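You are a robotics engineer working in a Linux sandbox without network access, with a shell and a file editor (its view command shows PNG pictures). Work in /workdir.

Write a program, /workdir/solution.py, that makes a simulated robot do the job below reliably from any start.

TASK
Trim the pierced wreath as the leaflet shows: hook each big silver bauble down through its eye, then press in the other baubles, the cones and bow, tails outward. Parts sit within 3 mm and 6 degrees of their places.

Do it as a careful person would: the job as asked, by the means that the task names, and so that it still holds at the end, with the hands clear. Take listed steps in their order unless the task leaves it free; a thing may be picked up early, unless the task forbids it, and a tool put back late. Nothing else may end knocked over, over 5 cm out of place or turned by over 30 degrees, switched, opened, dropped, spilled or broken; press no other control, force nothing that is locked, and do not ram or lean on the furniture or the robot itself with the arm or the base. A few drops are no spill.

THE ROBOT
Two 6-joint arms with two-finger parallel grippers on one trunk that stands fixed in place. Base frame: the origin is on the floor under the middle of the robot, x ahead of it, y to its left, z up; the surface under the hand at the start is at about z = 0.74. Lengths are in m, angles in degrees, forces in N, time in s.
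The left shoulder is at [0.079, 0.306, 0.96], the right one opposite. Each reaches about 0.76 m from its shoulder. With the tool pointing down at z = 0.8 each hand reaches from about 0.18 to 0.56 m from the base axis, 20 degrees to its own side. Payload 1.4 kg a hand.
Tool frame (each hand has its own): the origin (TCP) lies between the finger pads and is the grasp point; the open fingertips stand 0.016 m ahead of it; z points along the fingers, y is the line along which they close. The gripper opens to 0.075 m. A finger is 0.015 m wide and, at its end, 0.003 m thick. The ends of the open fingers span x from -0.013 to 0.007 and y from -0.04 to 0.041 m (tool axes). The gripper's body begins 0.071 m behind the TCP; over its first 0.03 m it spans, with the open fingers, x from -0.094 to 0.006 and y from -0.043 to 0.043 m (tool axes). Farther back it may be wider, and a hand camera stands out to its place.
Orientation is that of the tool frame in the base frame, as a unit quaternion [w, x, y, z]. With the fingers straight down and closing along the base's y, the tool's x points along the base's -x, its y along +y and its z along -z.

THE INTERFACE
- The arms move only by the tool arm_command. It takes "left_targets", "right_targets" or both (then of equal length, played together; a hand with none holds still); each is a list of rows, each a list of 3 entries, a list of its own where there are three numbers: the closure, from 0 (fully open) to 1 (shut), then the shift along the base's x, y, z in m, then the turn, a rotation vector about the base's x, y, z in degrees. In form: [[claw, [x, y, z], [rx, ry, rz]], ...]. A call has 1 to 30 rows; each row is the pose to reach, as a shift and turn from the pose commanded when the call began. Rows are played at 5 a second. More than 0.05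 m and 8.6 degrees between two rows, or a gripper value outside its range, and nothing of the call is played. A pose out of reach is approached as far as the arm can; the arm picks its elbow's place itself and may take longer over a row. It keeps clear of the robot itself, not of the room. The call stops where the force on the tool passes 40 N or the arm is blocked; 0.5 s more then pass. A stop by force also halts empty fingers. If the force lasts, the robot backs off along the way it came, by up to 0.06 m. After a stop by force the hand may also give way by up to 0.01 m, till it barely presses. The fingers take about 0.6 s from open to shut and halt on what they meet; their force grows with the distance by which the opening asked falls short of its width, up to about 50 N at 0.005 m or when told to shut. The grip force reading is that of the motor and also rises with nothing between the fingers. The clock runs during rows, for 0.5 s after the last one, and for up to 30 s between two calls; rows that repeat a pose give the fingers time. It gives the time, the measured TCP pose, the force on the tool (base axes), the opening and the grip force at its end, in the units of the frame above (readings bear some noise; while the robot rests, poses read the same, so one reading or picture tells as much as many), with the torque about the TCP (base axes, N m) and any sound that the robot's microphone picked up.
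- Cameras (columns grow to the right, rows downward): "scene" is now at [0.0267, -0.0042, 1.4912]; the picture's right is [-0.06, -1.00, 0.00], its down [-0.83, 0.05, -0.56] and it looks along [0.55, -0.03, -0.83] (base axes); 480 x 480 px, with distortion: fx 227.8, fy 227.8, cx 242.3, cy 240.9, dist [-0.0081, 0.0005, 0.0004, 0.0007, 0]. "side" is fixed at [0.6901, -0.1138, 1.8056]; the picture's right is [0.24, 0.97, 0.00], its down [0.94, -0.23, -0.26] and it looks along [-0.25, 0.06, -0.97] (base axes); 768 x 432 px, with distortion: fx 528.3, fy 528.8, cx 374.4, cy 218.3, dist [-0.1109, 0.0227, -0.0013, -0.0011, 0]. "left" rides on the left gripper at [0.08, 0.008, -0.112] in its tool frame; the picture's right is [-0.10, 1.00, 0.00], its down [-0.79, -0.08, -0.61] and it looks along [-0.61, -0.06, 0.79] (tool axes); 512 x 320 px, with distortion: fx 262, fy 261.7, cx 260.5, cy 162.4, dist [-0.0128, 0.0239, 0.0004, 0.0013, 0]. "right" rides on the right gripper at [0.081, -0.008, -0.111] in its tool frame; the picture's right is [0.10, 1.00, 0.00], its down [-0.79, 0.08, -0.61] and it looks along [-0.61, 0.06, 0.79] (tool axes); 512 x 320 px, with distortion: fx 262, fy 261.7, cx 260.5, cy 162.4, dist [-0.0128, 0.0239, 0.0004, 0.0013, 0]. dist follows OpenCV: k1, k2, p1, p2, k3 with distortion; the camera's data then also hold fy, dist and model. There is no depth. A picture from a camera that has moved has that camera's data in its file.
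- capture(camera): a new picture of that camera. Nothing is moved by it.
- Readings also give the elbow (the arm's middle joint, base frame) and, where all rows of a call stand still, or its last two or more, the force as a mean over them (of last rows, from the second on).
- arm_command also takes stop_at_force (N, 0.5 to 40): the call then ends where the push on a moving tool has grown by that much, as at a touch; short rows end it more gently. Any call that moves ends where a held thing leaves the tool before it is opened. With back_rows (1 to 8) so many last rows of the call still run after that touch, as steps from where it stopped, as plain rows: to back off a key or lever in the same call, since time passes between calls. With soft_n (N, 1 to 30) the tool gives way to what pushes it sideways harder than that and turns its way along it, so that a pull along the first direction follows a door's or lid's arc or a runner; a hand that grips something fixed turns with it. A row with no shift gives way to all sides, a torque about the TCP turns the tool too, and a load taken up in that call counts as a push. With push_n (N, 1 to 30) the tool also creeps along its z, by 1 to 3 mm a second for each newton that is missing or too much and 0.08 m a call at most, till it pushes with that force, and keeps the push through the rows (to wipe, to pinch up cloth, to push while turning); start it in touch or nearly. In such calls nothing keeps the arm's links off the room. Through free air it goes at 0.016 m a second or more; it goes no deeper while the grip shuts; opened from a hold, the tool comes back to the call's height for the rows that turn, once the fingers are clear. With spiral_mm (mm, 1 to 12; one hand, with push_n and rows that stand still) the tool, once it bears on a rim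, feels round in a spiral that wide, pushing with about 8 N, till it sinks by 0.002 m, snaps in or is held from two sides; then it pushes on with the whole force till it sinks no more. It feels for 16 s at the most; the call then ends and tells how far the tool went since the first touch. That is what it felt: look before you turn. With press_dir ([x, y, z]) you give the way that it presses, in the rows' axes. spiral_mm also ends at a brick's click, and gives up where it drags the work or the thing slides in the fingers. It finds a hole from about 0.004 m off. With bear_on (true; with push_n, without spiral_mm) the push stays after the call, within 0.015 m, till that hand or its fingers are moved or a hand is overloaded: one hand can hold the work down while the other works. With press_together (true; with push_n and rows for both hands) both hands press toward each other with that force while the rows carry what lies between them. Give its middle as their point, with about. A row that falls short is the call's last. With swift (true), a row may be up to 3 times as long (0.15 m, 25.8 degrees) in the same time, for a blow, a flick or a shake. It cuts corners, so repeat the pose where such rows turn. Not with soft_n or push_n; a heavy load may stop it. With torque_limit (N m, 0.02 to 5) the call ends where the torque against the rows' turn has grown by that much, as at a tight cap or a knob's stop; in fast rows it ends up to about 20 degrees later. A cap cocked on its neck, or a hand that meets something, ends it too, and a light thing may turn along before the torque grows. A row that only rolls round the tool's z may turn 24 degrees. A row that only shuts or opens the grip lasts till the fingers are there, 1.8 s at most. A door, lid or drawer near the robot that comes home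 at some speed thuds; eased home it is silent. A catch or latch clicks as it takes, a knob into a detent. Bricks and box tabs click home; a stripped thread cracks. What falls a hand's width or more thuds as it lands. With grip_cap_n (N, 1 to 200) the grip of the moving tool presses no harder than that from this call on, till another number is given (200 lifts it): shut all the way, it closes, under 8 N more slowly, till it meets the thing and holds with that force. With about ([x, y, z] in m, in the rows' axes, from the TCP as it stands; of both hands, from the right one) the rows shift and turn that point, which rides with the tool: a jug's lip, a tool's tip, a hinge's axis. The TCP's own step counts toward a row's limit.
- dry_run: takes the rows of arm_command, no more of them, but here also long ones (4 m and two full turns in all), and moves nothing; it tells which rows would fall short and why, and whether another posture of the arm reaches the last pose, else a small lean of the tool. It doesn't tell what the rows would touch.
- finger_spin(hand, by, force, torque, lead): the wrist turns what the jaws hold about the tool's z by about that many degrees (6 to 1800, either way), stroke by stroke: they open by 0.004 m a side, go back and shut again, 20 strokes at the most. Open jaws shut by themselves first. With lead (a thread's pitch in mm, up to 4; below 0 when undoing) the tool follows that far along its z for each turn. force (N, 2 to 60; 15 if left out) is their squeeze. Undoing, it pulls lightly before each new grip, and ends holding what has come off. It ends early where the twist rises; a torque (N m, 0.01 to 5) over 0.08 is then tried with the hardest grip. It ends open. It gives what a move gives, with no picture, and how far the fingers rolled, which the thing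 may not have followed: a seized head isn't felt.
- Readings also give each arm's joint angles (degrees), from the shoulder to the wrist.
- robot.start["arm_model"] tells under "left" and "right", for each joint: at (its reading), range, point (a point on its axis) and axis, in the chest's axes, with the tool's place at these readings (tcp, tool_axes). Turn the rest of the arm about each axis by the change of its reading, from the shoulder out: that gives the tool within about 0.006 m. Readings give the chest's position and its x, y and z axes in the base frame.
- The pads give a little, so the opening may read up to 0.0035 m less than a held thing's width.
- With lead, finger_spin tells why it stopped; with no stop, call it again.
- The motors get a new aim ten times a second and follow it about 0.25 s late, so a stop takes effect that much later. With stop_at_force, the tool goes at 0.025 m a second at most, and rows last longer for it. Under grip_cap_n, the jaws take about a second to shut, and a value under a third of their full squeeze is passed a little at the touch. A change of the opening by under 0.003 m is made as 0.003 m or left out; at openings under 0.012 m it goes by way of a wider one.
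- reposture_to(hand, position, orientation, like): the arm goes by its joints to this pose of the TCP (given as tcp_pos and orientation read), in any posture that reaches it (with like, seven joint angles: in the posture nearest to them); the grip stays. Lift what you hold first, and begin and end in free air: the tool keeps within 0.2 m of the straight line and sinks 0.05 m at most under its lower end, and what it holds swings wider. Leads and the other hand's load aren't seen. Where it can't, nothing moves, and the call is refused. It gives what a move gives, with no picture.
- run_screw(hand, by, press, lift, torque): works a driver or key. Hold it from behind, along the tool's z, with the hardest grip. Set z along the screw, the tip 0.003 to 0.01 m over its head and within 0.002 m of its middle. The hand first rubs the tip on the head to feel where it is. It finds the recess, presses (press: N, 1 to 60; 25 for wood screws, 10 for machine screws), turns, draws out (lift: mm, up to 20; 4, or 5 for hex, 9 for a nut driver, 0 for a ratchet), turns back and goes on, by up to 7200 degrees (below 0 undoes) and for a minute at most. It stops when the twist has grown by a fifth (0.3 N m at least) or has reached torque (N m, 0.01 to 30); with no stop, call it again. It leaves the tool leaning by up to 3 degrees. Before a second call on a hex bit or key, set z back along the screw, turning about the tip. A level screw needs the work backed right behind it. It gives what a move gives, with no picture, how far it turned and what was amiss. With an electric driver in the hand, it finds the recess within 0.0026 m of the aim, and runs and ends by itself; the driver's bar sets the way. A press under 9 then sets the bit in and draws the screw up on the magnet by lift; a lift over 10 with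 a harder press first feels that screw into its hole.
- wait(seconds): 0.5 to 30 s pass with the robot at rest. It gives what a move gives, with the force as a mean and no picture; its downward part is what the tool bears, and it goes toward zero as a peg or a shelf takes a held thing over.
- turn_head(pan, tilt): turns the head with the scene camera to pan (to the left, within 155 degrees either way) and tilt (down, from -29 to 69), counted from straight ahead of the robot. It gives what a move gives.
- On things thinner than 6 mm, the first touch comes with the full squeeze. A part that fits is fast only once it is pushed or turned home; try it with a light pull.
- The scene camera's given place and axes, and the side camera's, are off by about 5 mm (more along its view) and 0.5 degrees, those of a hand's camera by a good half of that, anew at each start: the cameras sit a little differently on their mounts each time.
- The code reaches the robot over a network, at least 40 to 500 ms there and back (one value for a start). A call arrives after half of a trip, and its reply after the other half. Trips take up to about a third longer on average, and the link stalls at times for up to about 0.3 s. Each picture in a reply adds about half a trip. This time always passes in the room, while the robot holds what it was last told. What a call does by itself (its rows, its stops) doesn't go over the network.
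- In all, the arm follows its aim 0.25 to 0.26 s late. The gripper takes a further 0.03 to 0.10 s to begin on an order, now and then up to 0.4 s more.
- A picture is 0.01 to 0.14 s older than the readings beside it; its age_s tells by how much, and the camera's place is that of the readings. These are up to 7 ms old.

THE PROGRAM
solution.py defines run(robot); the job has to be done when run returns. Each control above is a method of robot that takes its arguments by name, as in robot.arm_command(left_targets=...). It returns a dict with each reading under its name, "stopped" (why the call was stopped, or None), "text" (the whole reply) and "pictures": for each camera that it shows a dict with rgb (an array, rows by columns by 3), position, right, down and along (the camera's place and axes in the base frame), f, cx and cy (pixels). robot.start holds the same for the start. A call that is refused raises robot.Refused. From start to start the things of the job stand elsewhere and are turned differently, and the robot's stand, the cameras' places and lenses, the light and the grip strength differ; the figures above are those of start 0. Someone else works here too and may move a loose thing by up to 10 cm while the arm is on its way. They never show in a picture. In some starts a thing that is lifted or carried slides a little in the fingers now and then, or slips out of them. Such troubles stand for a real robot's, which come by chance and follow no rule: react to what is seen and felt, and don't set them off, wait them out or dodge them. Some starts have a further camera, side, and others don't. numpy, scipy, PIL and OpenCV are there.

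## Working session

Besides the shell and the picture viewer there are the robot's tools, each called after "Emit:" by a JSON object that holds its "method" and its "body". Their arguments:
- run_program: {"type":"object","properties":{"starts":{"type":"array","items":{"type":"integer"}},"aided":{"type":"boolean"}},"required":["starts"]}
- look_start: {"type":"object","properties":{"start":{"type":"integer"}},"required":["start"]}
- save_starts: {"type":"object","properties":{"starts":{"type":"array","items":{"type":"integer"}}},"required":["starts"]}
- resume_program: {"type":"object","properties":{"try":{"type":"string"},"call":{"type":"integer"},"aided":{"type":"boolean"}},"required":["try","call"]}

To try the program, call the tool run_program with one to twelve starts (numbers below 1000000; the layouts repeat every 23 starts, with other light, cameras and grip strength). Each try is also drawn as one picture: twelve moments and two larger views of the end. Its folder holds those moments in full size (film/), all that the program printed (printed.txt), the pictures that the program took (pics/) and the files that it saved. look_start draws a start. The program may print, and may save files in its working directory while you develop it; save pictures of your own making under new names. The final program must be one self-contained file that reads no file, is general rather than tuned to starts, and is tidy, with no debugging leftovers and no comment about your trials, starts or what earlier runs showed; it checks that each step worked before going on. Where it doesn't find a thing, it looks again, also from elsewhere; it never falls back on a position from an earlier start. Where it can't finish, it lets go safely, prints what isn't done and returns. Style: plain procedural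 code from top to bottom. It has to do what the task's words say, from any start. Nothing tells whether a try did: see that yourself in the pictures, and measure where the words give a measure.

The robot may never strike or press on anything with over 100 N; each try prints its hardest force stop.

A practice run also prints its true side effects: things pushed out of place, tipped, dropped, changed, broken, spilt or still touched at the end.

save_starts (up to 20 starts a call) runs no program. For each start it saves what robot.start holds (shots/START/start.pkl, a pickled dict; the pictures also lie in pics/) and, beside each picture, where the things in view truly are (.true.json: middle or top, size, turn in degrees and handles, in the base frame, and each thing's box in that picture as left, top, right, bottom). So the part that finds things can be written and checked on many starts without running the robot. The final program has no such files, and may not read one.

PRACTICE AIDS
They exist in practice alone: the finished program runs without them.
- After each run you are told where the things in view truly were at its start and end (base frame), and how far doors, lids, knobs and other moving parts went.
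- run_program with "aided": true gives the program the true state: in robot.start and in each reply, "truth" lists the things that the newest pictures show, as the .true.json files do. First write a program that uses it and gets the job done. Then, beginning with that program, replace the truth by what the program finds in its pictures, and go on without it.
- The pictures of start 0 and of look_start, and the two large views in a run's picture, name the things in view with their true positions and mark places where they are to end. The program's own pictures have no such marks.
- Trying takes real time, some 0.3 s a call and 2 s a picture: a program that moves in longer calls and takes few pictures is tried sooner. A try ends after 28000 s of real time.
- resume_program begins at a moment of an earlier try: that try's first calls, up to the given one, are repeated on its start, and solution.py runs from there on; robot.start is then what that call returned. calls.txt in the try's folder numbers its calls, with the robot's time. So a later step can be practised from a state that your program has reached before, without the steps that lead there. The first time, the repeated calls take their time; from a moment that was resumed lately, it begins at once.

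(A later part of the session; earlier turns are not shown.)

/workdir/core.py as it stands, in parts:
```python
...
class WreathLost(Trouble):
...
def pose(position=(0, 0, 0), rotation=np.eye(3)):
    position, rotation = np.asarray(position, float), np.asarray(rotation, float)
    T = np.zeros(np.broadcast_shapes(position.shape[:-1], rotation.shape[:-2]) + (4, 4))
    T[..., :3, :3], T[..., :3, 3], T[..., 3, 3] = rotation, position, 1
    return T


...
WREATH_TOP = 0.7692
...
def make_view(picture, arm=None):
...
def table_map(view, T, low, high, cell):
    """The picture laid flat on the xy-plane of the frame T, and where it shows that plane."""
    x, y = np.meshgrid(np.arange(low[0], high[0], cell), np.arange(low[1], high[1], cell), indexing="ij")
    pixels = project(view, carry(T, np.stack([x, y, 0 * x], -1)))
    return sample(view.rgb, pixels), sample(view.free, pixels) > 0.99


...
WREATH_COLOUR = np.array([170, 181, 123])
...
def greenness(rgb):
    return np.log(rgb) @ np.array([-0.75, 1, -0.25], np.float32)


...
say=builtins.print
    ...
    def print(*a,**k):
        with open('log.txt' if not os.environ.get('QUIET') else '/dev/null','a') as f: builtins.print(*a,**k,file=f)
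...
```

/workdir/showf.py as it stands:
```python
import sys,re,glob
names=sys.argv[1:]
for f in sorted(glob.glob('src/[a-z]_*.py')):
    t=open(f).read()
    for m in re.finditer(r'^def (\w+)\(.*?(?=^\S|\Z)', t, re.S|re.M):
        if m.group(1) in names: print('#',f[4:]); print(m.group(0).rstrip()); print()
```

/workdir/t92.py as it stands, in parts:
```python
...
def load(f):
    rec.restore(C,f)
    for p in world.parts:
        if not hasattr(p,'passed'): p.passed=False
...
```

Emit:
{"method": "run_program", "body": {"starts": [106,107,108,109,110,111]}}

```text
start 106: the program ran to its end; ended at 3576 s after 1718 calls; force stops 0; side effects: none; picture: runs/059_start106/film.png
truly, at the start (base frame, m): pierced wreath middle [0.508, 0.155, 0.756], turned -90.0 degrees; big eyed bauble middle [0.408, 0.487, 0.786], turned -153.0 degrees; big eyed bauble middle [0.482, 0.482, 0.786], turned -153.0 degrees; big eyed bauble middle [0.557, 0.476, 0.786], turned -153.0 degrees; beaded wreath hook middle [0.581, 0.344, 0.744], turned -15.0 degrees; capless red bauble middle [0.514, -0.059, 0.758], turned 5.0 degrees; capless gold bauble middle [0.38, -0.189, 0.782], turned -90.0 degrees; beaded wreath hook middle [0.65, 0.389, 0.744], turned 159.0 degrees; capless red bauble middle [0.477, -0.292, 0.758], turned -105.0 degrees; capless gold bauble middle [0.442, -0.189, 0.782], turned -90.0 degrees; beaded wreath hook middle [0.325, 0.382, 0.744], turned 138.0 degrees; capless red bauble middle [0.4, -0.278, 0.758], turned -102.0 degrees; capless gold bauble middle [0.604, -0.284, 0.758], turned -43.0 degrees; stemmed pine cone middle [0.325, -0.189, 0.753], turned 137.0 degrees; stemmed pine cone middle [0.415, -0.051, 0.753], turned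 -113.0 degrees; velvet bow middle [0.61, -0.153, 0.77], turned -90.0 degrees
truly, at the end (base frame, m): pierced wreath middle [0.503, 0.153, 0.756], turned -84.0 degrees; big eyed bauble middle [0.448, 0.249, 0.788], turned 115.0 degrees; big eyed bauble middle [0.468, 0.047, 0.788], turned 78.0 degrees; big eyed bauble middle [0.612, 0.157, 0.788], turned -161.0 degrees; beaded wreath hook middle [0.504, 0.046, 0.77], turned -88.0 degrees; capless red bauble middle [0.601, 0.098, 0.784], turned 175.0 degrees; capless gold bauble middle [0.517, 0.264, 0.784], turned -49.0 degrees; beaded wreath hook middle [0.617, 0.191, 0.769], turned -89.0 degrees; capless red bauble middle [0.405, 0.206, 0.784], turned -118.0 degrees; capless gold bauble middle [0.538, 0.046, 0.784], turned -169.0 degrees; beaded wreath hook middle [0.481, 0.267, 0.77], turned -85.0 degrees; capless red bauble middle [0.417, 0.081, 0.784], turned 154.0 degrees; capless gold bauble middle [0.59, 0.223, 0.784], turned -101.0 degrees; stemmed pine cone middle [0.558, 0.251, 0.78], turned 121.0 degrees; stemmed pine cone middle [0.574, 0.066, 0.78], turned -146.0 degrees; velvet bow middle [0.377, 0.14, 0.772], turned -84.0 degrees
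the left arm cannot go straight on
the wreath is not where it was
the hook part is not where it was
the left arm cannot go straight on
the wreath is not where it was
the hook stands beside the eye
the hook stands beside the eye
the wreath is not where it was
no free way for the right arm
no free way for the right arm
the wreath is not where it was
the hook stands beside the eye
the hook stands beside the eye
the hook stands beside the eye
the hook stands beside the eye
the hook stands beside the eye
the hook does not show in its place
the hook does not show in its place
Not done: the silver part at 82 degrees on the wreath.

start 107: the program ran to its end; ended at 3047 s after 1268 calls; force stops 0; side effects: none; picture: runs/059_start107/film.png
truly, at the start (base frame, m): pierced wreath middle [0.417, 0.087, 0.756], turned -90.0 degrees; big eyed bauble middle [0.293, 0.437, 0.786], turned -151.0 degrees; big eyed bauble middle [0.368, 0.435, 0.786], turned -151.0 degrees; big eyed bauble middle [0.443, 0.432, 0.786], turned -151.0 degrees; beaded wreath hook middle [0.469, 0.284, 0.744], turned 179.0 degrees; capless red bauble middle [0.256, -0.016, 0.758], turned -48.0 degrees; capless gold bauble middle [0.237, -0.304, 0.758], turned -65.0 degrees; beaded wreath hook middle [0.548, 0.355, 0.744], turned 73.0 degrees; capless red bauble middle [0.342, -0.166, 0.782], turned -90.0 degrees; capless gold bauble middle [0.451, -0.329, 0.758], turned -77.0 degrees; beaded wreath hook middle [0.317, 0.272, 0.744], turned -100.0 degrees; capless red bauble middle [0.494, -0.374, 0.758], turned 112.0 degrees; capless gold bauble middle [0.597, -0.057, 0.758], turned -158.0 degrees; stemmed pine cone middle [0.365, -0.355, 0.753], turned 26.0 degrees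; stemmed pine cone middle [0.326, -0.295, 0.753], turned -95.0 degrees; velvet bow middle [0.51, -0.203, 0.77], turned -90.0 degrees
truly, at the end (base frame, m): pierced wreath middle [0.412, 0.087, 0.756], turned -90.0 degrees; big eyed bauble middle [0.366, 0.188, 0.788], turned 108.0 degrees; big eyed bauble middle [0.367, -0.014, 0.788], turned 72.0 degrees; big eyed bauble middle [0.523, 0.082, 0.788], turned -177.0 degrees; capless red bauble middle [0.319, 0.025, 0.784], turned -161.0 degrees; capless gold bauble middle [0.505, 0.15, 0.784], turned -144.0 degrees; beaded wreath hook middle [0.529, 0.116, 0.77], turned -88.0 degrees; capless red bauble middle [0.504, 0.023, 0.784], turned -52.0 degrees; capless gold bauble middle [0.436, 0.197, 0.784], turned -105.0 degrees; beaded wreath hook middle [0.401, -0.018, 0.769], turned -90.0 degrees; capless red bauble middle [0.319, 0.15, 0.784], turned 179.0 degrees; capless gold bauble middle [0.437, -0.022, 0.784], turned 177.0 degrees; stemmed pine cone middle [0.475, 0.18, 0.78], turned 123.0 degrees; stemmed pine cone middle [0.474, -0.006, 0.78], turned -173.0 degrees; velvet bow middle [0.284, 0.087, 0.772], turned -90.0 degrees; short fir bough middle [0.355, -0.554, 0.757], turned 0.0 degrees
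the hook part was not gripped as planned
no free way for the right arm
no free way for the right arm
no free way for the right arm
no free way for the right arm
the right arm stopped: row 4 (row 4: the arm would meet the robot's body; short by 0.006 m and 1.0 degrees)
the wreath is not where it was

start 108: the program ran to its end; ended at 89 s after 62 calls; force stops 0; side effects: none; picture: runs/059_start108/film.png
truly, at the start (base frame, m): pierced wreath middle [0.373, -0.015, 0.756], turned -3.0 degrees; big eyed bauble middle [0.301, 0.325, 0.786], turned -149.0 degrees; big eyed bauble middle [0.376, 0.325, 0.786], turned -149.0 degrees; big eyed bauble middle [0.451, 0.325, 0.786], turned -149.0 degrees; beaded wreath hook middle [0.215, 0.288, 0.744], turned 72.0 degrees; capless red bauble middle [0.28, -0.266, 0.782], turned -90.0 degrees; capless gold bauble middle [0.28, -0.338, 0.782], turned -90.0 degrees; beaded wreath hook middle [0.578, 0.282, 0.744], turned -16.0 degrees; capless red bauble middle [0.603, -0.356, 0.758], turned 31.0 degrees; capless gold bauble middle [0.312, -0.205, 0.758], turned 129.0 degrees; beaded wreath hook middle [0.503, 0.191, 0.744], turned -111.0 degrees; capless red bauble middle [0.386, -0.412, 0.758], turned 63.0 degrees; capless gold bauble middle [0.489, -0.395, 0.758], turned 146.0 degrees; stemmed pine cone middle [0.292, -0.392, 0.753], turned 81.0 degrees; stemmed pine cone middle [0.275, -0.435, 0.753], turned -101.0 degrees; velvet bow middle [0.51, -0.302, 0.77], turned -90.0 degrees
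truly, at the end (base frame, m): pierced wreath middle [0.373, -0.015, 0.756], turned -3.0 degrees; big eyed bauble middle [0.301, 0.325, 0.786], turned -149.0 degrees; big eyed bauble middle [0.376, 0.325, 0.786], turned -149.0 degrees; big eyed bauble middle [0.451, 0.325, 0.786], turned -149.0 degrees; beaded wreath hook middle [0.215, 0.288, 0.744], turned 72.0 degrees; capless red bauble middle [0.28, -0.266, 0.782], turned -90.0 degrees; capless gold bauble middle [0.28, -0.338, 0.782], turned -90.0 degrees; beaded wreath hook middle [0.578, 0.282, 0.744], turned -16.0 degrees; capless red bauble middle [0.603, -0.356, 0.758], turned 31.0 degrees; capless gold bauble middle [0.312, -0.205, 0.758], turned 129.0 degrees; beaded wreath hook middle [0.503, 0.191, 0.744], turned -111.0 degrees; capless red bauble middle [0.386, -0.412, 0.758], turned 63.0 degrees; capless gold bauble middle [0.489, -0.395, 0.758], turned 146.0 degrees; stemmed pine cone middle [0.292, -0.392, 0.753], turned 81.0 degrees; stemmed pine cone middle [0.275, -0.435, 0.753], turned -101.0 degrees; velvet bow middle [0.51, -0.302, 0.77], turned -90.0 degrees
the wreath is not where it was
the wreath is not where it was
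the wreath is not where it was
the wreath is not to be seen
the wreath is not to be seen
Not done: the silver part at -28 degrees on the wreath.
Not done: the silver part at -152 degrees on the wreath.
Not done: the silver part at 82 degrees on the wreath.
Not done: the hook part at -9 degrees on the wreath.
Not done: the hook part at -171 degrees on the wreath.
Not done: the hook part at 102 degrees on the wreath.
Not done: the red part at 55 degrees on the wreath.
Not done: the red part at -56 degrees on the wreath.
Not done: the red part at -124 degrees on the wreath.
Not done: the gold part at 12 degrees on the wreath.
Not done: the gold part at 168 degrees on the wreath.
Not done: the gold part at 124 degrees on the wreath.
Not done: the cone part at 34 degrees on the wreath.
Not done: the cone part at 145 degrees on the wreath.
Not done: the bow part at -90 degrees on the wreath.

start 109: the program ran to its end; ended at 29 s after 30 calls; force stops 0; side effects: none; picture: runs/059_start109/film.png
truly, at the start (base frame, m): pierced wreath middle [0.411, 0.006, 0.756], turned -88.0 degrees; big eyed bauble middle [0.296, 0.31, 0.786], turned -149.0 degrees; big eyed bauble middle [0.371, 0.31, 0.786], turned -149.0 degrees; big eyed bauble middle [0.446, 0.31, 0.786], turned -149.0 degrees; beaded wreath hook middle [0.555, 0.201, 0.744], turned -94.0 degrees; capless red bauble middle [0.283, -0.253, 0.782], turned -88.0 degrees; capless gold bauble middle [0.343, -0.435, 0.758], turned 100.0 degrees; beaded wreath hook middle [0.328, 0.389, 0.744], turned -12.0 degrees; capless red bauble middle [0.501, -0.376, 0.759], turned 146.0 degrees; capless gold bauble middle [0.348, -0.323, 0.782], turned -88.0 degrees; beaded wreath hook middle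 [0.228, 0.335, 0.744], turned -56.0 degrees; capless red bauble middle [0.393, -0.18, 0.758], turned 88.0 degrees; capless gold bauble middle [0.397, -0.401, 0.758], turned 136.0 degrees; stemmed pine cone middle [0.227, -0.258, 0.753], turned 8.0 degrees; stemmed pine cone middle [0.466, -0.318, 0.778], turned -88.0 degrees; velvet bow middle [0.655, -0.294, 0.754], turned 148.0 degrees
truly, at the end (base frame, m): pierced wreath middle [0.411, 0.006, 0.756], turned -88.0 degrees; big eyed bauble middle [0.296, 0.31, 0.786], turned -149.0 degrees; big eyed bauble middle [0.371, 0.31, 0.786], turned -149.0 degrees; big eyed bauble middle [0.446, 0.31, 0.786], turned -149.0 degrees; beaded wreath hook middle [0.555, 0.201, 0.744], turned -94.0 degrees; capless red bauble middle [0.283, -0.253, 0.782], turned -88.0 degrees; capless gold bauble middle [0.343, -0.435, 0.758], turned 100.0 degrees; beaded wreath hook middle [0.328, 0.389, 0.744], turned -12.0 degrees; capless red bauble middle [0.501, -0.376, 0.759], turned 146.0 degrees; capless gold bauble middle [0.348, -0.323, 0.782], turned -88.0 degrees; beaded wreath hook middle [0.228, 0.335, 0.744], turned -56.0 degrees; capless red bauble middle [0.393, -0.18, 0.758], turned 88.0 degrees; capless gold bauble middle [0.397, -0.401, 0.758], turned 136.0 degrees; stemmed pine cone middle [0.227, -0.258, 0.753], turned 8.0 degrees; stemmed pine cone middle [0.466, -0.318, 0.778], turned -88.0 degrees; velvet bow middle [0.655, -0.294, 0.754], turned 148.0 degrees
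the wreath is not to be seen
the wreath is not to be seen
the wreath is not to be seen
the wreath is not to be seen
the wreath is not to be seen
Not done: the silver part at -28 degrees on the wreath.
Not done: the silver part at -152 degrees on the wreath.
Not done: the silver part at 82 degrees on the wreath.
Not done: the hook part at -9 degrees on the wreath.
Not done: the hook part at -171 degrees on the wreath.
Not done: the hook part at 102 degrees on the wreath.
Not done: the red part at 55 degrees on the wreath.
Not done: the red part at -56 degrees on the wreath.
Not done: the red part at -124 degrees on the wreath.
Not done: the gold part at 12 degrees on the wreath.
Not done: the gold part at 168 degrees on the wreath.
Not done: the gold part at 124 degrees on the wreath.
Not done: the cone part at 34 degrees on the wreath.
Not done: the cone part at 145 degrees on the wreath.
Not done: the bow part at -90 degrees on the wreath.

start 110: the program ran to its end; ended at 2656 s after 1211 calls; force stops 0; side effects: none; picture: runs/059_start110/film.png
truly, at the start (base frame, m): pierced wreath middle [0.42, 0.087, 0.756], turned -89.0 degrees; big eyed bauble middle [0.33, 0.439, 0.786], turned -149.0 degrees; big eyed bauble middle [0.405, 0.438, 0.786], turned -149.0 degrees; big eyed bauble middle [0.48, 0.438, 0.786], turned -149.0 degrees; beaded wreath hook middle [0.251, 0.332, 0.744], turned -85.0 degrees; capless red bauble middle [0.253, -0.146, 0.782], turned -88.0 degrees; capless gold bauble middle [0.256, -0.218, 0.782], turned -88.0 degrees; beaded wreath hook middle [0.494, 0.282, 0.744], turned -67.0 degrees; capless red bauble middle [0.315, -0.144, 0.782], turned -88.0 degrees; capless gold bauble middle [0.297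, -0.364, 0.758], turned 64.0 degrees; beaded wreath hook middle [0.6, 0.347, 0.744], turned -31.0 degrees; capless red bauble middle [0.497, -0.336, 0.758], turned -86.0 degrees; capless gold bauble middle [0.576, -0.275, 0.758], turned 168.0 degrees; stemmed pine cone middle [0.616, -0.178, 0.753], turned -94.0 degrees; stemmed pine cone middle [0.426, -0.342, 0.753], turned -137.0 degrees; velvet bow middle [0.484, -0.174, 0.77], turned -88.0 degrees
truly, at the end (base frame, m): pierced wreath middle [0.417, 0.087, 0.756], turned -90.0 degrees; big eyed bauble middle [0.371, 0.188, 0.788], turned 109.0 degrees; big eyed bauble middle [0.372, -0.015, 0.788], turned 72.0 degrees; big eyed bauble middle [0.527, 0.082, 0.789], turned -174.0 degrees; beaded wreath hook middle [0.406, 0.202, 0.769], turned -91.0 degrees; capless red bauble middle [0.325, 0.024, 0.784], turned 23.0 degrees; capless gold bauble middle [0.442, -0.022, 0.784], turned -98.0 degrees; beaded wreath hook middle [0.407, -0.018, 0.77], turned -89.0 degrees; capless red bauble middle [0.51, 0.023, 0.784], turned -96.0 degrees; capless gold bauble middle [0.51, 0.15, 0.784], turned -171.0 degrees; beaded wreath hook middle [0.533, 0.117, 0.77], turned -83.0 degrees; capless red bauble middle [0.324, 0.149, 0.784], turned -112.0 degrees; capless gold bauble middle [0.441, 0.197, 0.784], turned 177.0 degrees; stemmed pine cone middle [0.48, -0.006, 0.78], turned -149.0 degrees; stemmed pine cone middle [0.48, 0.18, 0.78], turned 166.0 degrees; velvet bow middle [0.29, 0.086, 0.772], turned -90.0 degrees
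the wreath is not where it was
the right board was not where it had been
the right arm stopped: row 1 (row 1: the arm can't take that pose from this posture; short by 0.0 m and 4.0 degrees)
the wreath is not where it was
the wreath is not where it was

start 111: the program ran to its end; ended at 4266 s after 1879 calls; force stops 0; side effects: none; picture: runs/059_start111/film.png
truly, at the start (base frame, m): pierced wreath middle [0.517, 0.087, 0.756], turned -90.0 degrees; big eyed bauble middle [0.396, 0.41, 0.786], turned -149.0 degrees; big eyed bauble middle [0.471, 0.41, 0.786], turned -149.0 degrees; big eyed bauble middle [0.546, 0.41, 0.786], turned -149.0 degrees; beaded wreath hook middle [0.329, 0.429, 0.744], turned -20.0 degrees; capless red bauble middle [0.394, -0.135, 0.782], turned -90.0 degrees; capless gold bauble middle [0.394, -0.207, 0.782], turned -90.0 degrees; beaded wreath hook middle [0.383, 0.289, 0.744], turned 77.0 degrees; capless red bauble middle [0.456, -0.135, 0.782], turned -90.0 degrees; capless gold bauble middle [0.44, -0.383, 0.758], turned 45.0 degrees; beaded wreath hook middle [0.625, 0.302, 0.744], turned -161.0 degrees; capless red bauble middle [0.572, -0.327, 0.758], turned 18.0 degrees; capless gold bauble middle [0.387, -0.267, 0.758], turned -175.0 degrees; stemmed pine cone middle [0.734, -0.299, 0.753], turned -1.0 degrees; stemmed pine cone middle [0.574, -0.208, 0.778], turned -90.0 degrees; velvet bow middle [0.708, -0.206, 0.758], turned -172.0 degrees
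truly, at the end (base frame, m): pierced wreath middle [0.519, 0.092, 0.756], turned -93.0 degrees; big eyed bauble middle [0.479, 0.194, 0.789], turned 103.0 degrees; big eyed bauble middle [0.469, -0.007, 0.788], turned 67.0 degrees; big eyed bauble middle [0.63, 0.081, 0.788], turned 179.0 degrees; beaded wreath hook middle [0.514, 0.208, 0.769], turned -93.0 degrees; capless red bauble middle [0.424, 0.033, 0.784], turned -59.0 degrees; capless gold bauble middle [0.538, -0.019, 0.784], turned -116.0 degrees; beaded wreath hook middle [0.504, -0.013, 0.77], turned -91.0 degrees; capless red bauble middle [0.608, 0.023, 0.784], turned -12.0 degrees; capless gold bauble middle [0.615, 0.149, 0.784], turned 20.0 degrees; beaded wreath hook middle [0.637, 0.114, 0.77], turned -95.0 degrees; capless red bauble middle [0.429, 0.159, 0.784], turned -151.0 degrees; capless gold bauble middle [0.548, 0.2, 0.784], turned -105.0 degrees; stemmed pine cone middle [0.587, 0.181, 0.78], turned -166.0 degrees; stemmed pine cone middle [0.577, -0.004, 0.78], turned -14.0 degrees; velvet bow middle [0.392, 0.098, 0.772], turned -93.0 degrees
the hook part is not where it was
the hook part is not where it was
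the left arm stopped: stopped in row 12 (left hand): the held thing left the tool; the commanded pose is now the measured one
the hook part is not where it was
the hook part was not gripped as planned
the wreath is not where it was
the wreath is not where it was
no free way for the left arm
the wreath is not where it was
the bow part is not where it was
```

```bash
cd /workdir; python3 showf.py glance_at_wreath look_at_wreath search_wreath calibrate park start_arms; ls runs/059_start108/pics runs/059_start109/pics | grep -v json | tr '\n' ' '
```

```text
# a_base.py
def park(arm):
    if not is_parked(arm):
        travel(arm, arm.park)

# a_base.py
def start_arms():
    for name, side in (("left", 1), ("right", -1)):
        world.arms[name] = Record(name=name, shoulder=np.array([0.06, 0.3 * side, 0.96]), errors=ERROR_MEAN.copy(),
                                  park=np.array([55 * side, -12, 100, 75, 0, 0]) * DEG, claw=0.0, q=None, adrift=False,
                                  way=np.zeros(6), lean=np.zeros(6), leads=np.zeros((3, 6)),
                                  lag_bias=np.zeros(6), lag_scale=np.ones(6), gains=np.ones(3, np.float32))
    take_readings(world.robot.start)
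    for arm in world.arms.values():
        make_view(world.robot.start["pictures"][arm.name], arm)

# b_wreath.py
def search_wreath(view, span):
    """The camera's pose in the wreath's frame where the wreath may lie up to span off and turned any way."""
    spread = (0.02, 3 * DEG)
    camera = centre_on_green(view, inverse(world.wreath) @ view.pose, span)
    camera = fit_wreath(view, camera, (14, 9, 6), spread).camera
    return max((fit_wreath(view, spun, (6, 4, 3, 2, 2), spread) for spun in spins_of_holes(view, camera, 180)),
               key=lambda fit: fit.shares.min())

# b_wreath.py
def glance_at_wreath():
    """Find the wreath roughly in the head camera's picture."""
    if world.wreath is None:
        world.wreath = pose([0.45, 0, WREATH_TOP])
    for pan, tilt in ((0, 60), (15, 52), (-15, 66)):
        take_readings(world.robot.turn_head(pan=pan, tilt=tilt))
        view = look()
        camera = centre_on_green(view, inverse(world.wreath) @ view.pose, 0.3)
        T = levelled(view.pose @ inverse(camera), WREATH_TOP)
        colours, _ = table_map(view, T, (-0.15, -0.15), (0.15, 0.15), 0.005)
        if (greenness(colours) > 0.08).mean() > 0.22:
            world.wreath = T
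            return view
    raise Trouble("the wreath is not to be seen")

# b_wreath.py
def look_at_wreath(arm, near=0.3, far=0.42):
    """A picture of the whole wreath from above."""
    park(other_arm(arm))
    q, cameras = (column[:200] for column in standpoints(arm, world.wreath[:3, 3], near, far, 40 * DEG))
    ring = carry(world.wreath, polar(near / 2, np.arange(0, 360, 10) * DEG))
    return look_from_best(arm, q, 4 * np.array([seen(arm.view, ring, camera).mean() for camera in cameras]), 0.03)

# b_wreath.py
def calibrate():
    """Learn the arms' errors from pictures of the wreath, which has to lie still meanwhile."""
    left, right = world.arms.values()
    left.errors, right.errors = ERROR_MEAN.copy(), ERROR_MEAN.copy()
    glance_at_wreath()
    views, guess = [], world.wreath
    covariances = solve_errors(views, guess)
    for arm, total in ((left, 11), (right, 23), (left, 24)):
        park(other_arm(arm))
        misses = 0
        while len(views) < total:
            view = sight_wreath(arm, covariances[arm.name], sum(v.arm is arm for v in views) < 3)
            if view and not views:
                guess = world.wreath = levelled(view.pose @ inverse(view.camera), WREATH_TOP)
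            if view and surprise(view, covariances[arm.name]) < 80:
                views, misses = views + [view], 0
                covariances = solve_errors(views, guess)
            elif (misses := misses + 1) == 3:
                raise Trouble("the wreath is not where it was")
    park(left)
    for arm in (left, right):
        balance_colours(arm, views)
    return views

runs/059_start108/pics: 000_left.png 000_right.png 000_scene.png 000_side.png 007_scene.png 009_scene.png 011_scene.png 013_scene.png 015_scene.png 017_scene.png 022_left.png 027_left.png 029_left.png 034_scene.png 036_scene.png 041_left.png 043_left.png 046_left.png 052_scene.png 054_scene.png 059_left.png 061_left.png 065_left.png 069_scene.png 071_scene.png 073_scene.png  runs/059_start109/pics: 000_left.png 000_right.png 000_scene.png 000_side.png 009_scene.png 011_scene.png 013_scene.png 015_scene.png 017_scene.png 019_scene.png 021_scene.png 023_scene.png 025_scene.png 027_scene.png 029_scene.png 031_scene.png 
```

```bash
cd /workdir && python3 - <<'EOF'
import cv2,glob,numpy as np
rows=[]
for s in (108,109):
    P=sorted([f for f in glob.glob(f'runs/059_start{s}/pics/*.png') if '/000_' not in f],key=lambda f:int(f.split('/')[-1].split('_')[0]))
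    print(P)
    I=[cv2.resize(cv2.imread(f),(320,320) if 'scene' in f else (320,200)) for f in P[:10]]
    I=[np.pad(i,((0,320-i.shape[0]),(0,0),(0,0))) for i in I]; I+=[np.zeros((320,320,3),np.uint8)]*(10-len(I))
    rows+=[np.hstack(I[:5]),np.hstack(I[5:])]
cv2.imwrite('v/su.png',np.vstack(rows))
EOF
```

```text
['runs/059_start108/pics/007_scene.png', 'runs/059_start108/pics/009_scene.png', 'runs/059_start108/pics/011_scene.png', 'runs/059_start108/pics/013_scene.png', 'runs/059_start108/pics/015_scene.png', 'runs/059_start108/pics/017_scene.png', 'runs/059_start108/pics/022_left.png', 'runs/059_start108/pics/027_left.png', 'runs/059_start108/pics/029_left.png', 'runs/059_start108/pics/034_scene.png', 'runs/059_start108/pics/036_scene.png', 'runs/059_start108/pics/041_left.png', 'runs/059_start108/pics/043_left.png', 'runs/059_start108/pics/046_left.png', 'runs/059_start108/pics/052_scene.png', 'runs/059_start108/pics/054_scene.png', 'runs/059_start108/pics/059_left.png', 'runs/059_start108/pics/061_left.png', 'runs/059_start108/pics/065_left.png', 'runs/059_start108/pics/069_scene.png', 'runs/059_start108/pics/071_scene.png', 'runs/059_start108/pics/073_scene.png']
['runs/059_start109/pics/009_scene.png', 'runs/059_start109/pics/011_scene.png', 'runs/059_start109/pics/013_scene.png', 'runs/059_start109/pics/015_scene.png', 'runs/059_start109/pics/017_scene.png', 'runs/059_start109/pics/019_scene.png', 'runs/059_start109/pics/021_scene.png', 'runs/059_start109/pics/023_scene.png', 'runs/059_start109/pics/025_scene.png', 'runs/059_start109/pics/027_scene.png', 'runs/059_start109/pics/029_scene.png', 'runs/059_start109/pics/031_scene.png']
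```

View /workdir/v/su.png

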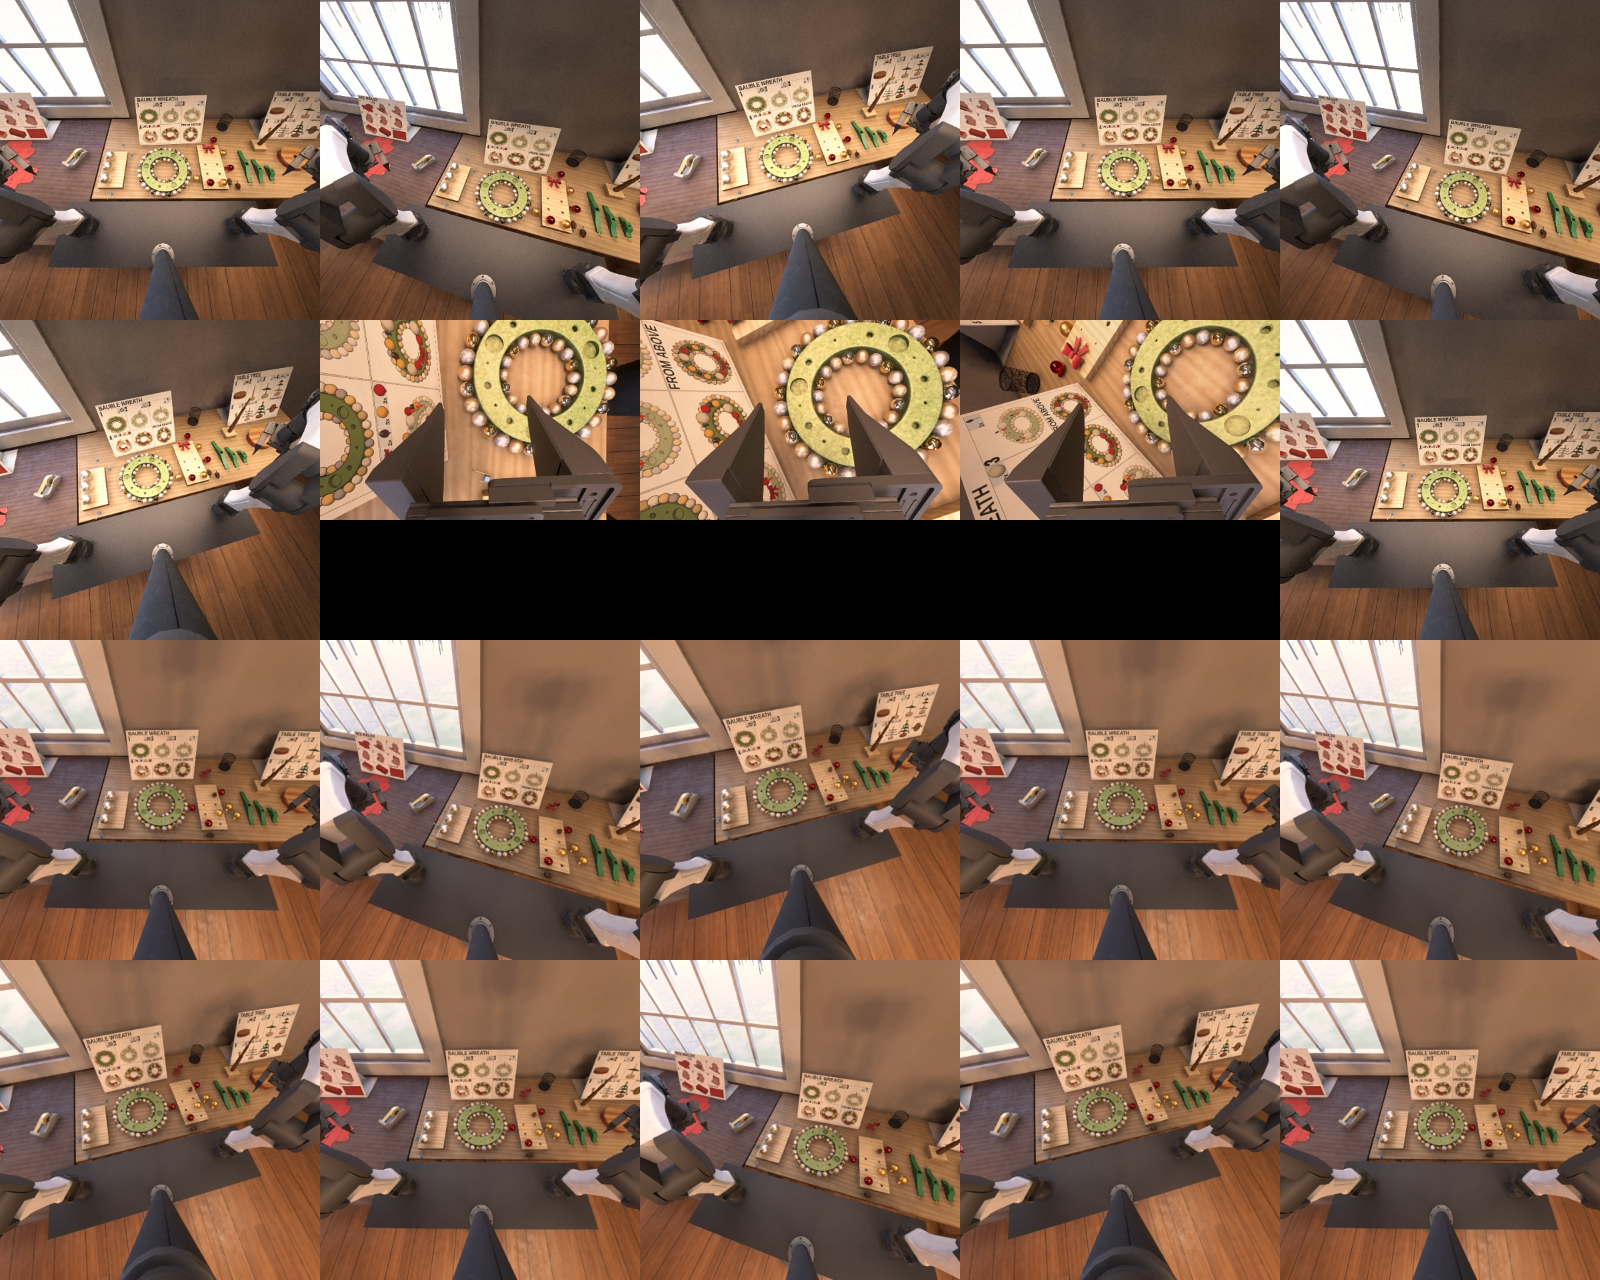

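```bash
cd /workdir && python3 showf.py greenness centre_on_green fit_wreath sight_wreath spins_of_holes make_view balance_colours table_map; grep -n "greenness\|gains" src/*.py | grep -v h_plan | cut -c1-150
```

```text
# b_wreath.py
def make_view(picture, arm=None):
    view = Record(rgb=picture["rgb"].astype(np.float32) + 12, dist=np.array(picture.get("dist", np.zeros(5)), float),
                  focal=np.array([picture["f"], picture.get("fy", picture["f"])]),
                  centre=np.array([picture["cx"], picture["cy"]]), arm=arm, cues={}, registered=False, slack=1)
    view.free = np.pad(np.ones(np.array(view.rgb.shape[:2]) - 6, np.float32), 3)
    if arm is None:
        axes = np.stack([picture["right"], picture["down"], picture["along"]], 1)
        view.pose = pose(picture["position"], Rotation.from_matrix(axes).as_matrix())
    else:
        view.q, view.lean, view.tool = arm.q, arm.lean, tool_of(arm)
        view.pose, view.rgb = view.tool @ mount(arm), view.rgb * arm.gains
        view.free *= 1 - blot(view, [carry(view.tool, piece) for piece in gripper_pieces(arm.gap)], 4)
        other = other_arm(arm)
        pieces = [carry(tool_of(other), piece) for piece in gripper_pieces(other.gap) + BODY_PIECES]
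        view.free *= 1 - blot(view, [piece for piece in pieces if carry(inverse(view.pose), piece)[:, 2].min() > 0.02], 2)
        arm.view = view
    return view

# b_wreath.py
def table_map(view, T, low, high, cell):
    """The picture laid flat on the xy-plane of the frame T, and where it shows that plane."""
    x, y = np.meshgrid(np.arange(low[0], high[0], cell), np.arange(low[1], high[1], cell), indexing="ij")
    pixels = project(view, carry(T, np.stack([x, y, 0 * x], -1)))
    return sample(view.rgb, pixels), sample(view.free, pixels) > 0.99

# b_wreath.py
def greenness(rgb):
    return np.log(rgb) @ np.array([-0.75, 1, -0.25], np.float32)

# b_wreath.py
def fit_wreath(view, camera, reaches, spread):
    """Refine the camera's pose in the wreath's frame, and tell what share of the rims and of the holes is met."""
    prior, stiffness = camera, np.diag(np.repeat(spread, 3) ** -2.0)
    covers = placed(inverse(world.wreath), np.vstack(part_spheres() + [np.zeros((0, 4))])) + [0, 0, 0, 0.003]
    for held in world.parts:
        if held.holder:
            T = camera @ inverse(view.pose) @ tool_of(held.holder) @ held.in_hand
            covers = np.vstack([covers, placed(T, held.shape.spheres) + [0, 0, 0, 0.004]])
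    for reach in reaches:
        points, tangents, weights, bores = wreath_outline(camera[:3, 3])
        use = seen(view, points, camera) & in_sight(camera[:3, 3], points * 0.99 + camera[:3, 3] * 0.01, covers)
        use &= (bores > 0.003) | (bores == 0) | (reach < 4)
        if use.sum() < 40:
            return Record(camera=camera, information=None, shares=np.zeros(2), counts=np.zeros(2))
        points, tangents, weights, bores = points[use], tangents[use], weights[use], bores[use]
        pixels = project(view, points, camera)
        normals = unit(project(view, points + tangents * 1e-4, camera) - pixels)[:, ::-1] * [-1, 1]
        slide, inside, outside, _ = edge_profiles(view.rgb, pixels, normals, reach)
        step = (inside - outside) / inside.mean((1, 2), keepdims=True)
        strength = np.where(((bores > 0.05) | (bores == 0))[:, None], norm(step) / 1.7, step.mean(2))
        merit = np.minimum(strength, 0.3 + 0.1 * strength) * ((greenness(inside) > 0.06) | (bores == 0)[:, None])
        offset, strength, merit = strongest(slide, strength, merit * np.exp(-0.5 * (slide / reach) ** 2))
        found, trust = pixels + normals * offset[:, None], weights * np.minimum(strength / 0.2, 1) * (merit > 0.05)
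        for _ in range(3):
            misses = ((project(view, points, nudged(camera, SMALL_STEPS)) - found) * normals).sum(-1)
            miss, J = misses[0], (misses[1:] - misses[0]).T / 1e-5
            weighted = J.T * trust / (1 + (4 * miss / reach) ** 2) / 0.5
            information = weighted @ J
            camera = nudged(camera, -np.linalg.solve(information + stiffness,
                                                     weighted @ miss + stiffness @ difference(camera, prior)))
    met, groups = (merit > 0.05) & (np.abs(miss) < 0.8), np.array([bores > 0.05, bores < 0.05])
    return Record(camera=camera, information=information, shares=groups @ (met * weights) / (groups @ weights + 2),
                  counts=groups.sum(1))

# b_wreath.py
def centre_on_green(view, camera, span):
    """Shift the camera in the wreath's frame till the green ring lies where it should."""
    cell, size = 0.003, 0.15
    colours, shown = table_map(view, view.pose @ inverse(camera), [-size - span] * 2, [size + span] * 2, cell)
    green, light = (greenness(colours) > 0.08) & shown, np.log(colours).mean(2)
    if green.sum() < 50:
        return camera
    green &= light > np.median(light[green]) - 0.35
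    radius = np.hypot(*np.meshgrid(*[np.arange(-size, size, cell)] * 2))
    ring = np.where((radius > INNER_RIM) & (radius < OUTER_RIM), 1, -0.5 * ((radius > 0.07) & (radius < size)))
    match = cv2.matchTemplate(np.where(green, 1, -0.5 * shown).astype(np.float32), ring.astype(np.float32),
                              cv2.TM_CCORR)
    return shifted(camera, np.r_[span - cell * np.array(np.unravel_index(match.argmax(), match.shape)), 0])

# b_wreath.py
def spins_of_holes(view, camera, span):
    """The camera turned about the wreath's axis so that dark spots lie on its holes, likeliest first."""
    angles = np.arange(0, 360, 0.5)
    pixels = project(view, polar(np.arange(0.095, 0.128, MM), angles[:, None] * DEG), camera)
    colours = sample(view.rgb, pixels)
    light = np.log(colours).mean(2)
    shown = ((sample(view.free, pixels) > 0.99) & (greenness(colours) > 0.03)).mean(1) > 0.6
    dark = np.clip(np.percentile(light, 75, axis=1) - light[:, 12:21].mean(1), 0, 0.5) * shown
    pattern = np.zeros(len(angles))
    for kind, angle in PLACES:
        away = (angles - angle + 180) % 360 - 180
        bump = np.exp(-0.5 * (away / 1.6) ** 2) - 0.4 * np.exp(-0.5 * (away / 4) ** 2)
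        pattern += {"silver": 0, "hook": 0.1, "cone": 0.4, "bow": 0.4}.get(kind, 1) * bump
    shifts = np.arange(-2 * span, 2 * span + 1)
    match = np.array([dark @ np.roll(pattern, shift) for shift in shifts])
    peaks = [i for i in np.argsort(-match) if match[i] == match[max(i - 6, 0):i + 7].max()]
    unturned = [0, 5, -5] if world.parts else []
    return [turn(2, angle * DEG) @ camera for angle in [*-shifts[peaks[:4]] / 2, *unturned]]

# b_wreath.py
def sight_wreath(arm, covariance, rough):
    """Look at the wreath from where it tells most about the arm's errors; None if it is not made out."""
    targets = carry(world.wreath, polar(0.03 if rough else 0.08, random.uniform(0, 2 * np.pi, 4000)))
    near, far, slant = (0.3, 0.4, 40) if rough else (0.2, 0.32, 55)
    q, cameras = (column[:200] for column in standpoints(arm, targets, near, far, slant * DEG))
    J = sensitivity(arm, q)[1] / (2 * READING_NOISE[:, None])
    gain = np.linalg.slogdet(np.eye(6) + J @ covariance @ np.swapaxes(J, 1, 2))[1]
    ring = carry(world.wreath, polar(HOLE_CIRCLE, np.arange(0, 360, 10) * DEG))
    shown = np.array([seen(arm.view, ring, camera).mean() for camera in cameras])
    view = look_from_best(arm, q, gain * np.minimum(shown / (0.8 if rough else 0.55), 1) ** 3, 0.04 if rough else 0.02)
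    fit = search_wreath(view, 0.06)
    if fit.shares.min() < 0.48:
        return None
    view.camera = fit.camera
    view.weight = np.linalg.inv(2 * np.linalg.inv(fit.information + np.eye(6)) + np.diag(READING_NOISE ** 2))
    return view

# b_wreath.py
def balance_colours(arm, views):
    """Take the cast out of an arm's camera, by the colour in which it shows the wreath's top."""
    ring, colours = polar(0.097, np.arange(0, 360, 3) * DEG), []
    for view in views:
        if view.arm is arm:
            colours += list(sample(view.rgb, project(view, ring, view.camera)[None])[0, seen(view, ring, view.camera)])
    arm.gains = (arm.gains * WREATH_COLOUR / np.median(colours, 0)).astype(np.float32)

src/a_base.py:3:The arms are first calibrated against the wreath's own hole pattern. Every part is then found
src/a_base.py:515:                                  lag_bias=np.zeros(6), lag_scale=np.ones(6), gains=np.ones(3, np.float32))
src/b_wreath.py:61:        view.pose, view.rgb = view.tool @ mount(arm), view.rgb * arm.gains
src/b_wreath.py:141:def greenness(rgb):
src/b_wreath.py:222:        merit = np.minimum(strength, 0.3 + 0.1 * strength) * ((greenness(inside) > 0.06) | (bores == 0)[:, None])
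src/b_wreath.py:241:    green, light = (greenness(colours) > 0.08) & shown, np.log(colours).mean(2)
src/b_wreath.py:258:    shown = ((sample(view.free, pixels) > 0.99) & (greenness(colours) > 0.03)).mean(1) > 0.6
src/b_wreath.py:295:        if (greenness(colours) > 0.08).mean() > 0.22:
src/b_wreath.py:432:    arm.gains = (arm.gains * WREATH_COLOUR / np.median(colours, 0)).astype(np.float32)
src/c_room.py:60:    green = spots[greenness(sample(view.rgb, project(view, spots))) > 0.2]
src/e_fit.py:102:    """Whether each point shows against something else than the small balls along the wreath's rims."""
```

```bash
cd /workdir && grep -n "WREATH_COLOUR =\|^INNER_RIM\|OUTER_RIM =" src/*.py; sed -n 50,70p src/c_room.py; cat > t96.py <<'EOF'
from dv import *
import glob,json,re
seen_={}
for d in sorted(glob.glob('runs/05[3-9]_start*')):
    s=int(d.split('start')[1])
    P=sorted([f for f in glob.glob(d+'/pics/0[0-9][0-9]_*.png') if '/000_' not in f])
    sc=[f for f in P if 'scene' in f]; L=[f for f in P if 'left' in f]; R=[f for f in P if 'right' in f]
    if not sc or s in seen_: continue
    seen_[s]=1
    j=json.load(open(sc[0][:-4]+'.json')); j['rgb']=cv2.imread(sc[0])[...,::-1]; v=make_view(j)
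    col,sh=table_map(v,pose([0.45,0.03,WREATH_TOP]),(-.27,-.33),(.27,.33),0.004); g=greenness(col)[sh]
    out='%3d scene med %.2f p96 %.2f'%(s,np.median(g),np.percentile(g,96))
    for F in (L,R):
        if F:
            x=cv2.blur(cv2.imread(F[0])[:200,:,::-1].astype(np.float32)+12,(3,3)); g=greenness(x); out+=' | med %.2f p90 %.2f p95 %.2f'%(np.median(g),np.percentile(g,90),np.percentile(g,95))
    say(out)
say(greenness(np.float32(WREATH_COLOUR)))
EOF
python3 t96.py | sort -k6 -n | (head -14; echo ...; tail -5)
```

```text
src/b_wreath.py:137:WREATH_COLOUR = np.array([170, 181, 123])
    """Find the pen cup by its dark foot, and the green pieces of another kit in front of it.
    The wall behind the cup and the things at the table's two ends are kept clear of too."""
    spots = grid([-0.08, -0.08, 0], [0.08, 0.08, MM], 0.004) + [*world.wreath[:2, 3] + CUP_BESIDE, TABLE]
    light, around = np.log(view.rgb.sum(-1)), np.linspace(20, 240, 23) * DEG
    inside, outside = (sample(light, project(view, spots[:, None] + polar(radius, around))) for radius in (0.033, 0.046))
    contrast = np.minimum(outside - inside, 0.6).mean(1)
    foot, doubt = (spots[contrast.argmax()], 0) if contrast.max() > 0.2 else (spots.mean(0), 0.03)
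    for name, (low, high) in SURROUNDINGS.items():
        world.boxes[name] = (pose(foot + np.add(low, high) / 2), np.subtract(high, low) / 2 + [doubt, doubt, 0])
    spots = foot + grid([-0.5, -0.3, 0], [-0.15, 0.03, MM], 0.003)
    green = spots[greenness(sample(view.rgb, project(view, spots))) > 0.2]
    if len(green) > 100:
        low, high = np.percentile(green, [2, 98], axis=0)
        world.boxes["other kit"] = (pose((low + high) / 2), (high - low) / 2 + [0, 0, 0.035])


def find_board(name, views):
    """Find the perforated board on one side of the wreath, in ever finer searches."""
    beside, size = BOARDS[name]
    top = shifted(world.boxes[name][0], 0.03 * UP) if name in world.boxes else pose([*world.wreath[:2, 3] + beside, BOARD_TOP])
    for span, cell in ((0.11 if name in world.boxes else 0.08, 0.005), (0.012, 0.002), (0.004, 0.001)):
0.1436019
109 scene med -0.13 p96 0.08
108 scene med -0.10 p96 0.09 | med -0.10 p90 0.05 p95 0.07
 53 scene med -0.11 p96 0.11 | med -0.08 p90 0.11 p95 0.13 | med -0.06 p90 0.13 p95 0.14
 60 scene med -0.12 p96 0.11 | med -0.04 p90 0.13 p95 0.15 | med -0.05 p90 0.13 p95 0.15
 64 scene med -0.09 p96 0.11 | med -0.05 p90 0.10 p95 0.11 | med -0.04 p90 0.13 p95 0.14
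 71 scene med -0.10 p96 0.11 | med -0.07 p90 0.12 p95 0.14 | med -0.08 p90 0.10 p95 0.12
101 scene med -0.09 p96 0.11 | med -0.11 p90 0.09 p95 0.10 | med -0.05 p90 0.12 p95 0.13
106 scene med -0.11 p96 0.11 | med -0.06 p90 0.10 p95 0.12 | med -0.07 p90 0.12 p95 0.13
 47 scene med -0.09 p96 0.12 | med -0.08 p90 0.11 p95 0.13 | med -0.04 p90 0.14 p95 0.15
 48 scene med -0.08 p96 0.12 | med -0.05 p90 0.12 p95 0.13 | med -0.06 p90 0.11 p95 0.12
 54 scene med -0.09 p96 0.12 | med -0.07 p90 0.14 p95 0.15 | med -0.06 p90 0.13 p95 0.14
 67 scene med -0.10 p96 0.12 | med -0.10 p90 0.10 p95 0.11 | med -0.06 p90 0.12 p95 0.13
 68 scene med -0.11 p96 0.12 | med -0.09 p90 0.11 p95 0.13 | med -0.05 p90 0.13 p95 0.14
...
```

```bash
cd /workdir && python3 t96.py | sort -k6 -n | awk '{print $1,$6,$13,$20}' | tr '\n' ';'; python3 showf.py find_leaflet | grep -n "rgb\|colours"; grep -n "look()" src/*.py
```

```text
0.1436019   ;109 0.08  ;108 0.09 0.07 ;53 0.11 0.13 0.14;60 0.11 0.15 0.15;64 0.11 0.11 0.14;71 0.11 0.14 0.12;101 0.11 0.10 0.13;106 0.11 0.12 0.13;47 0.12 0.13 0.15;48 0.12 0.13 0.12;54 0.12 0.15 0.14;67 0.12 0.11 0.13;68 0.12 0.13 0.14;72 0.12 0.11 0.11;85 0.12 0.15 0.15;100 0.12 0.13 0.13;102 0.12 0.11 0.13;104 0.12 0.14 0.13;50 0.13 0.12 0.15;52 0.13 0.13 0.10;58 0.13 0.11 0.13;79 0.13 0.13 0.14;80 0.13 0.10 0.11;103 0.13 0.13 0.11;110 0.13 0.17 0.15;111 0.13 0.14 0.15;55 0.14 0.15 0.13;63 0.14 0.16 0.17;69 0.14 0.15 0.13;73 0.14 0.17 0.17;75 0.14 0.15 0.14;76 0.14 0.17 0.16;77 0.14 0.13 0.13;81 0.14 0.12 0.15;91 0.14 0.15 0.16;51 0.15 0.14 0.15;56 0.15 0.12 0.13;57 0.15 0.17 0.17;61 0.15 0.13 0.13;66 0.15 0.17 0.10;74 0.15 0.15 0.13;90 0.15 0.17 0.14;99 0.15 0.13 0.15;65 0.16 0.18 0.14;78 0.16 0.15 0.17;49 0.17 0.16 0.14;107 0.17 0.15 0.15;70 0.19 0.18 0.16;src/b_wreath.py:291: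        view = look()
src/f_find.py:194:        overview = look()
```

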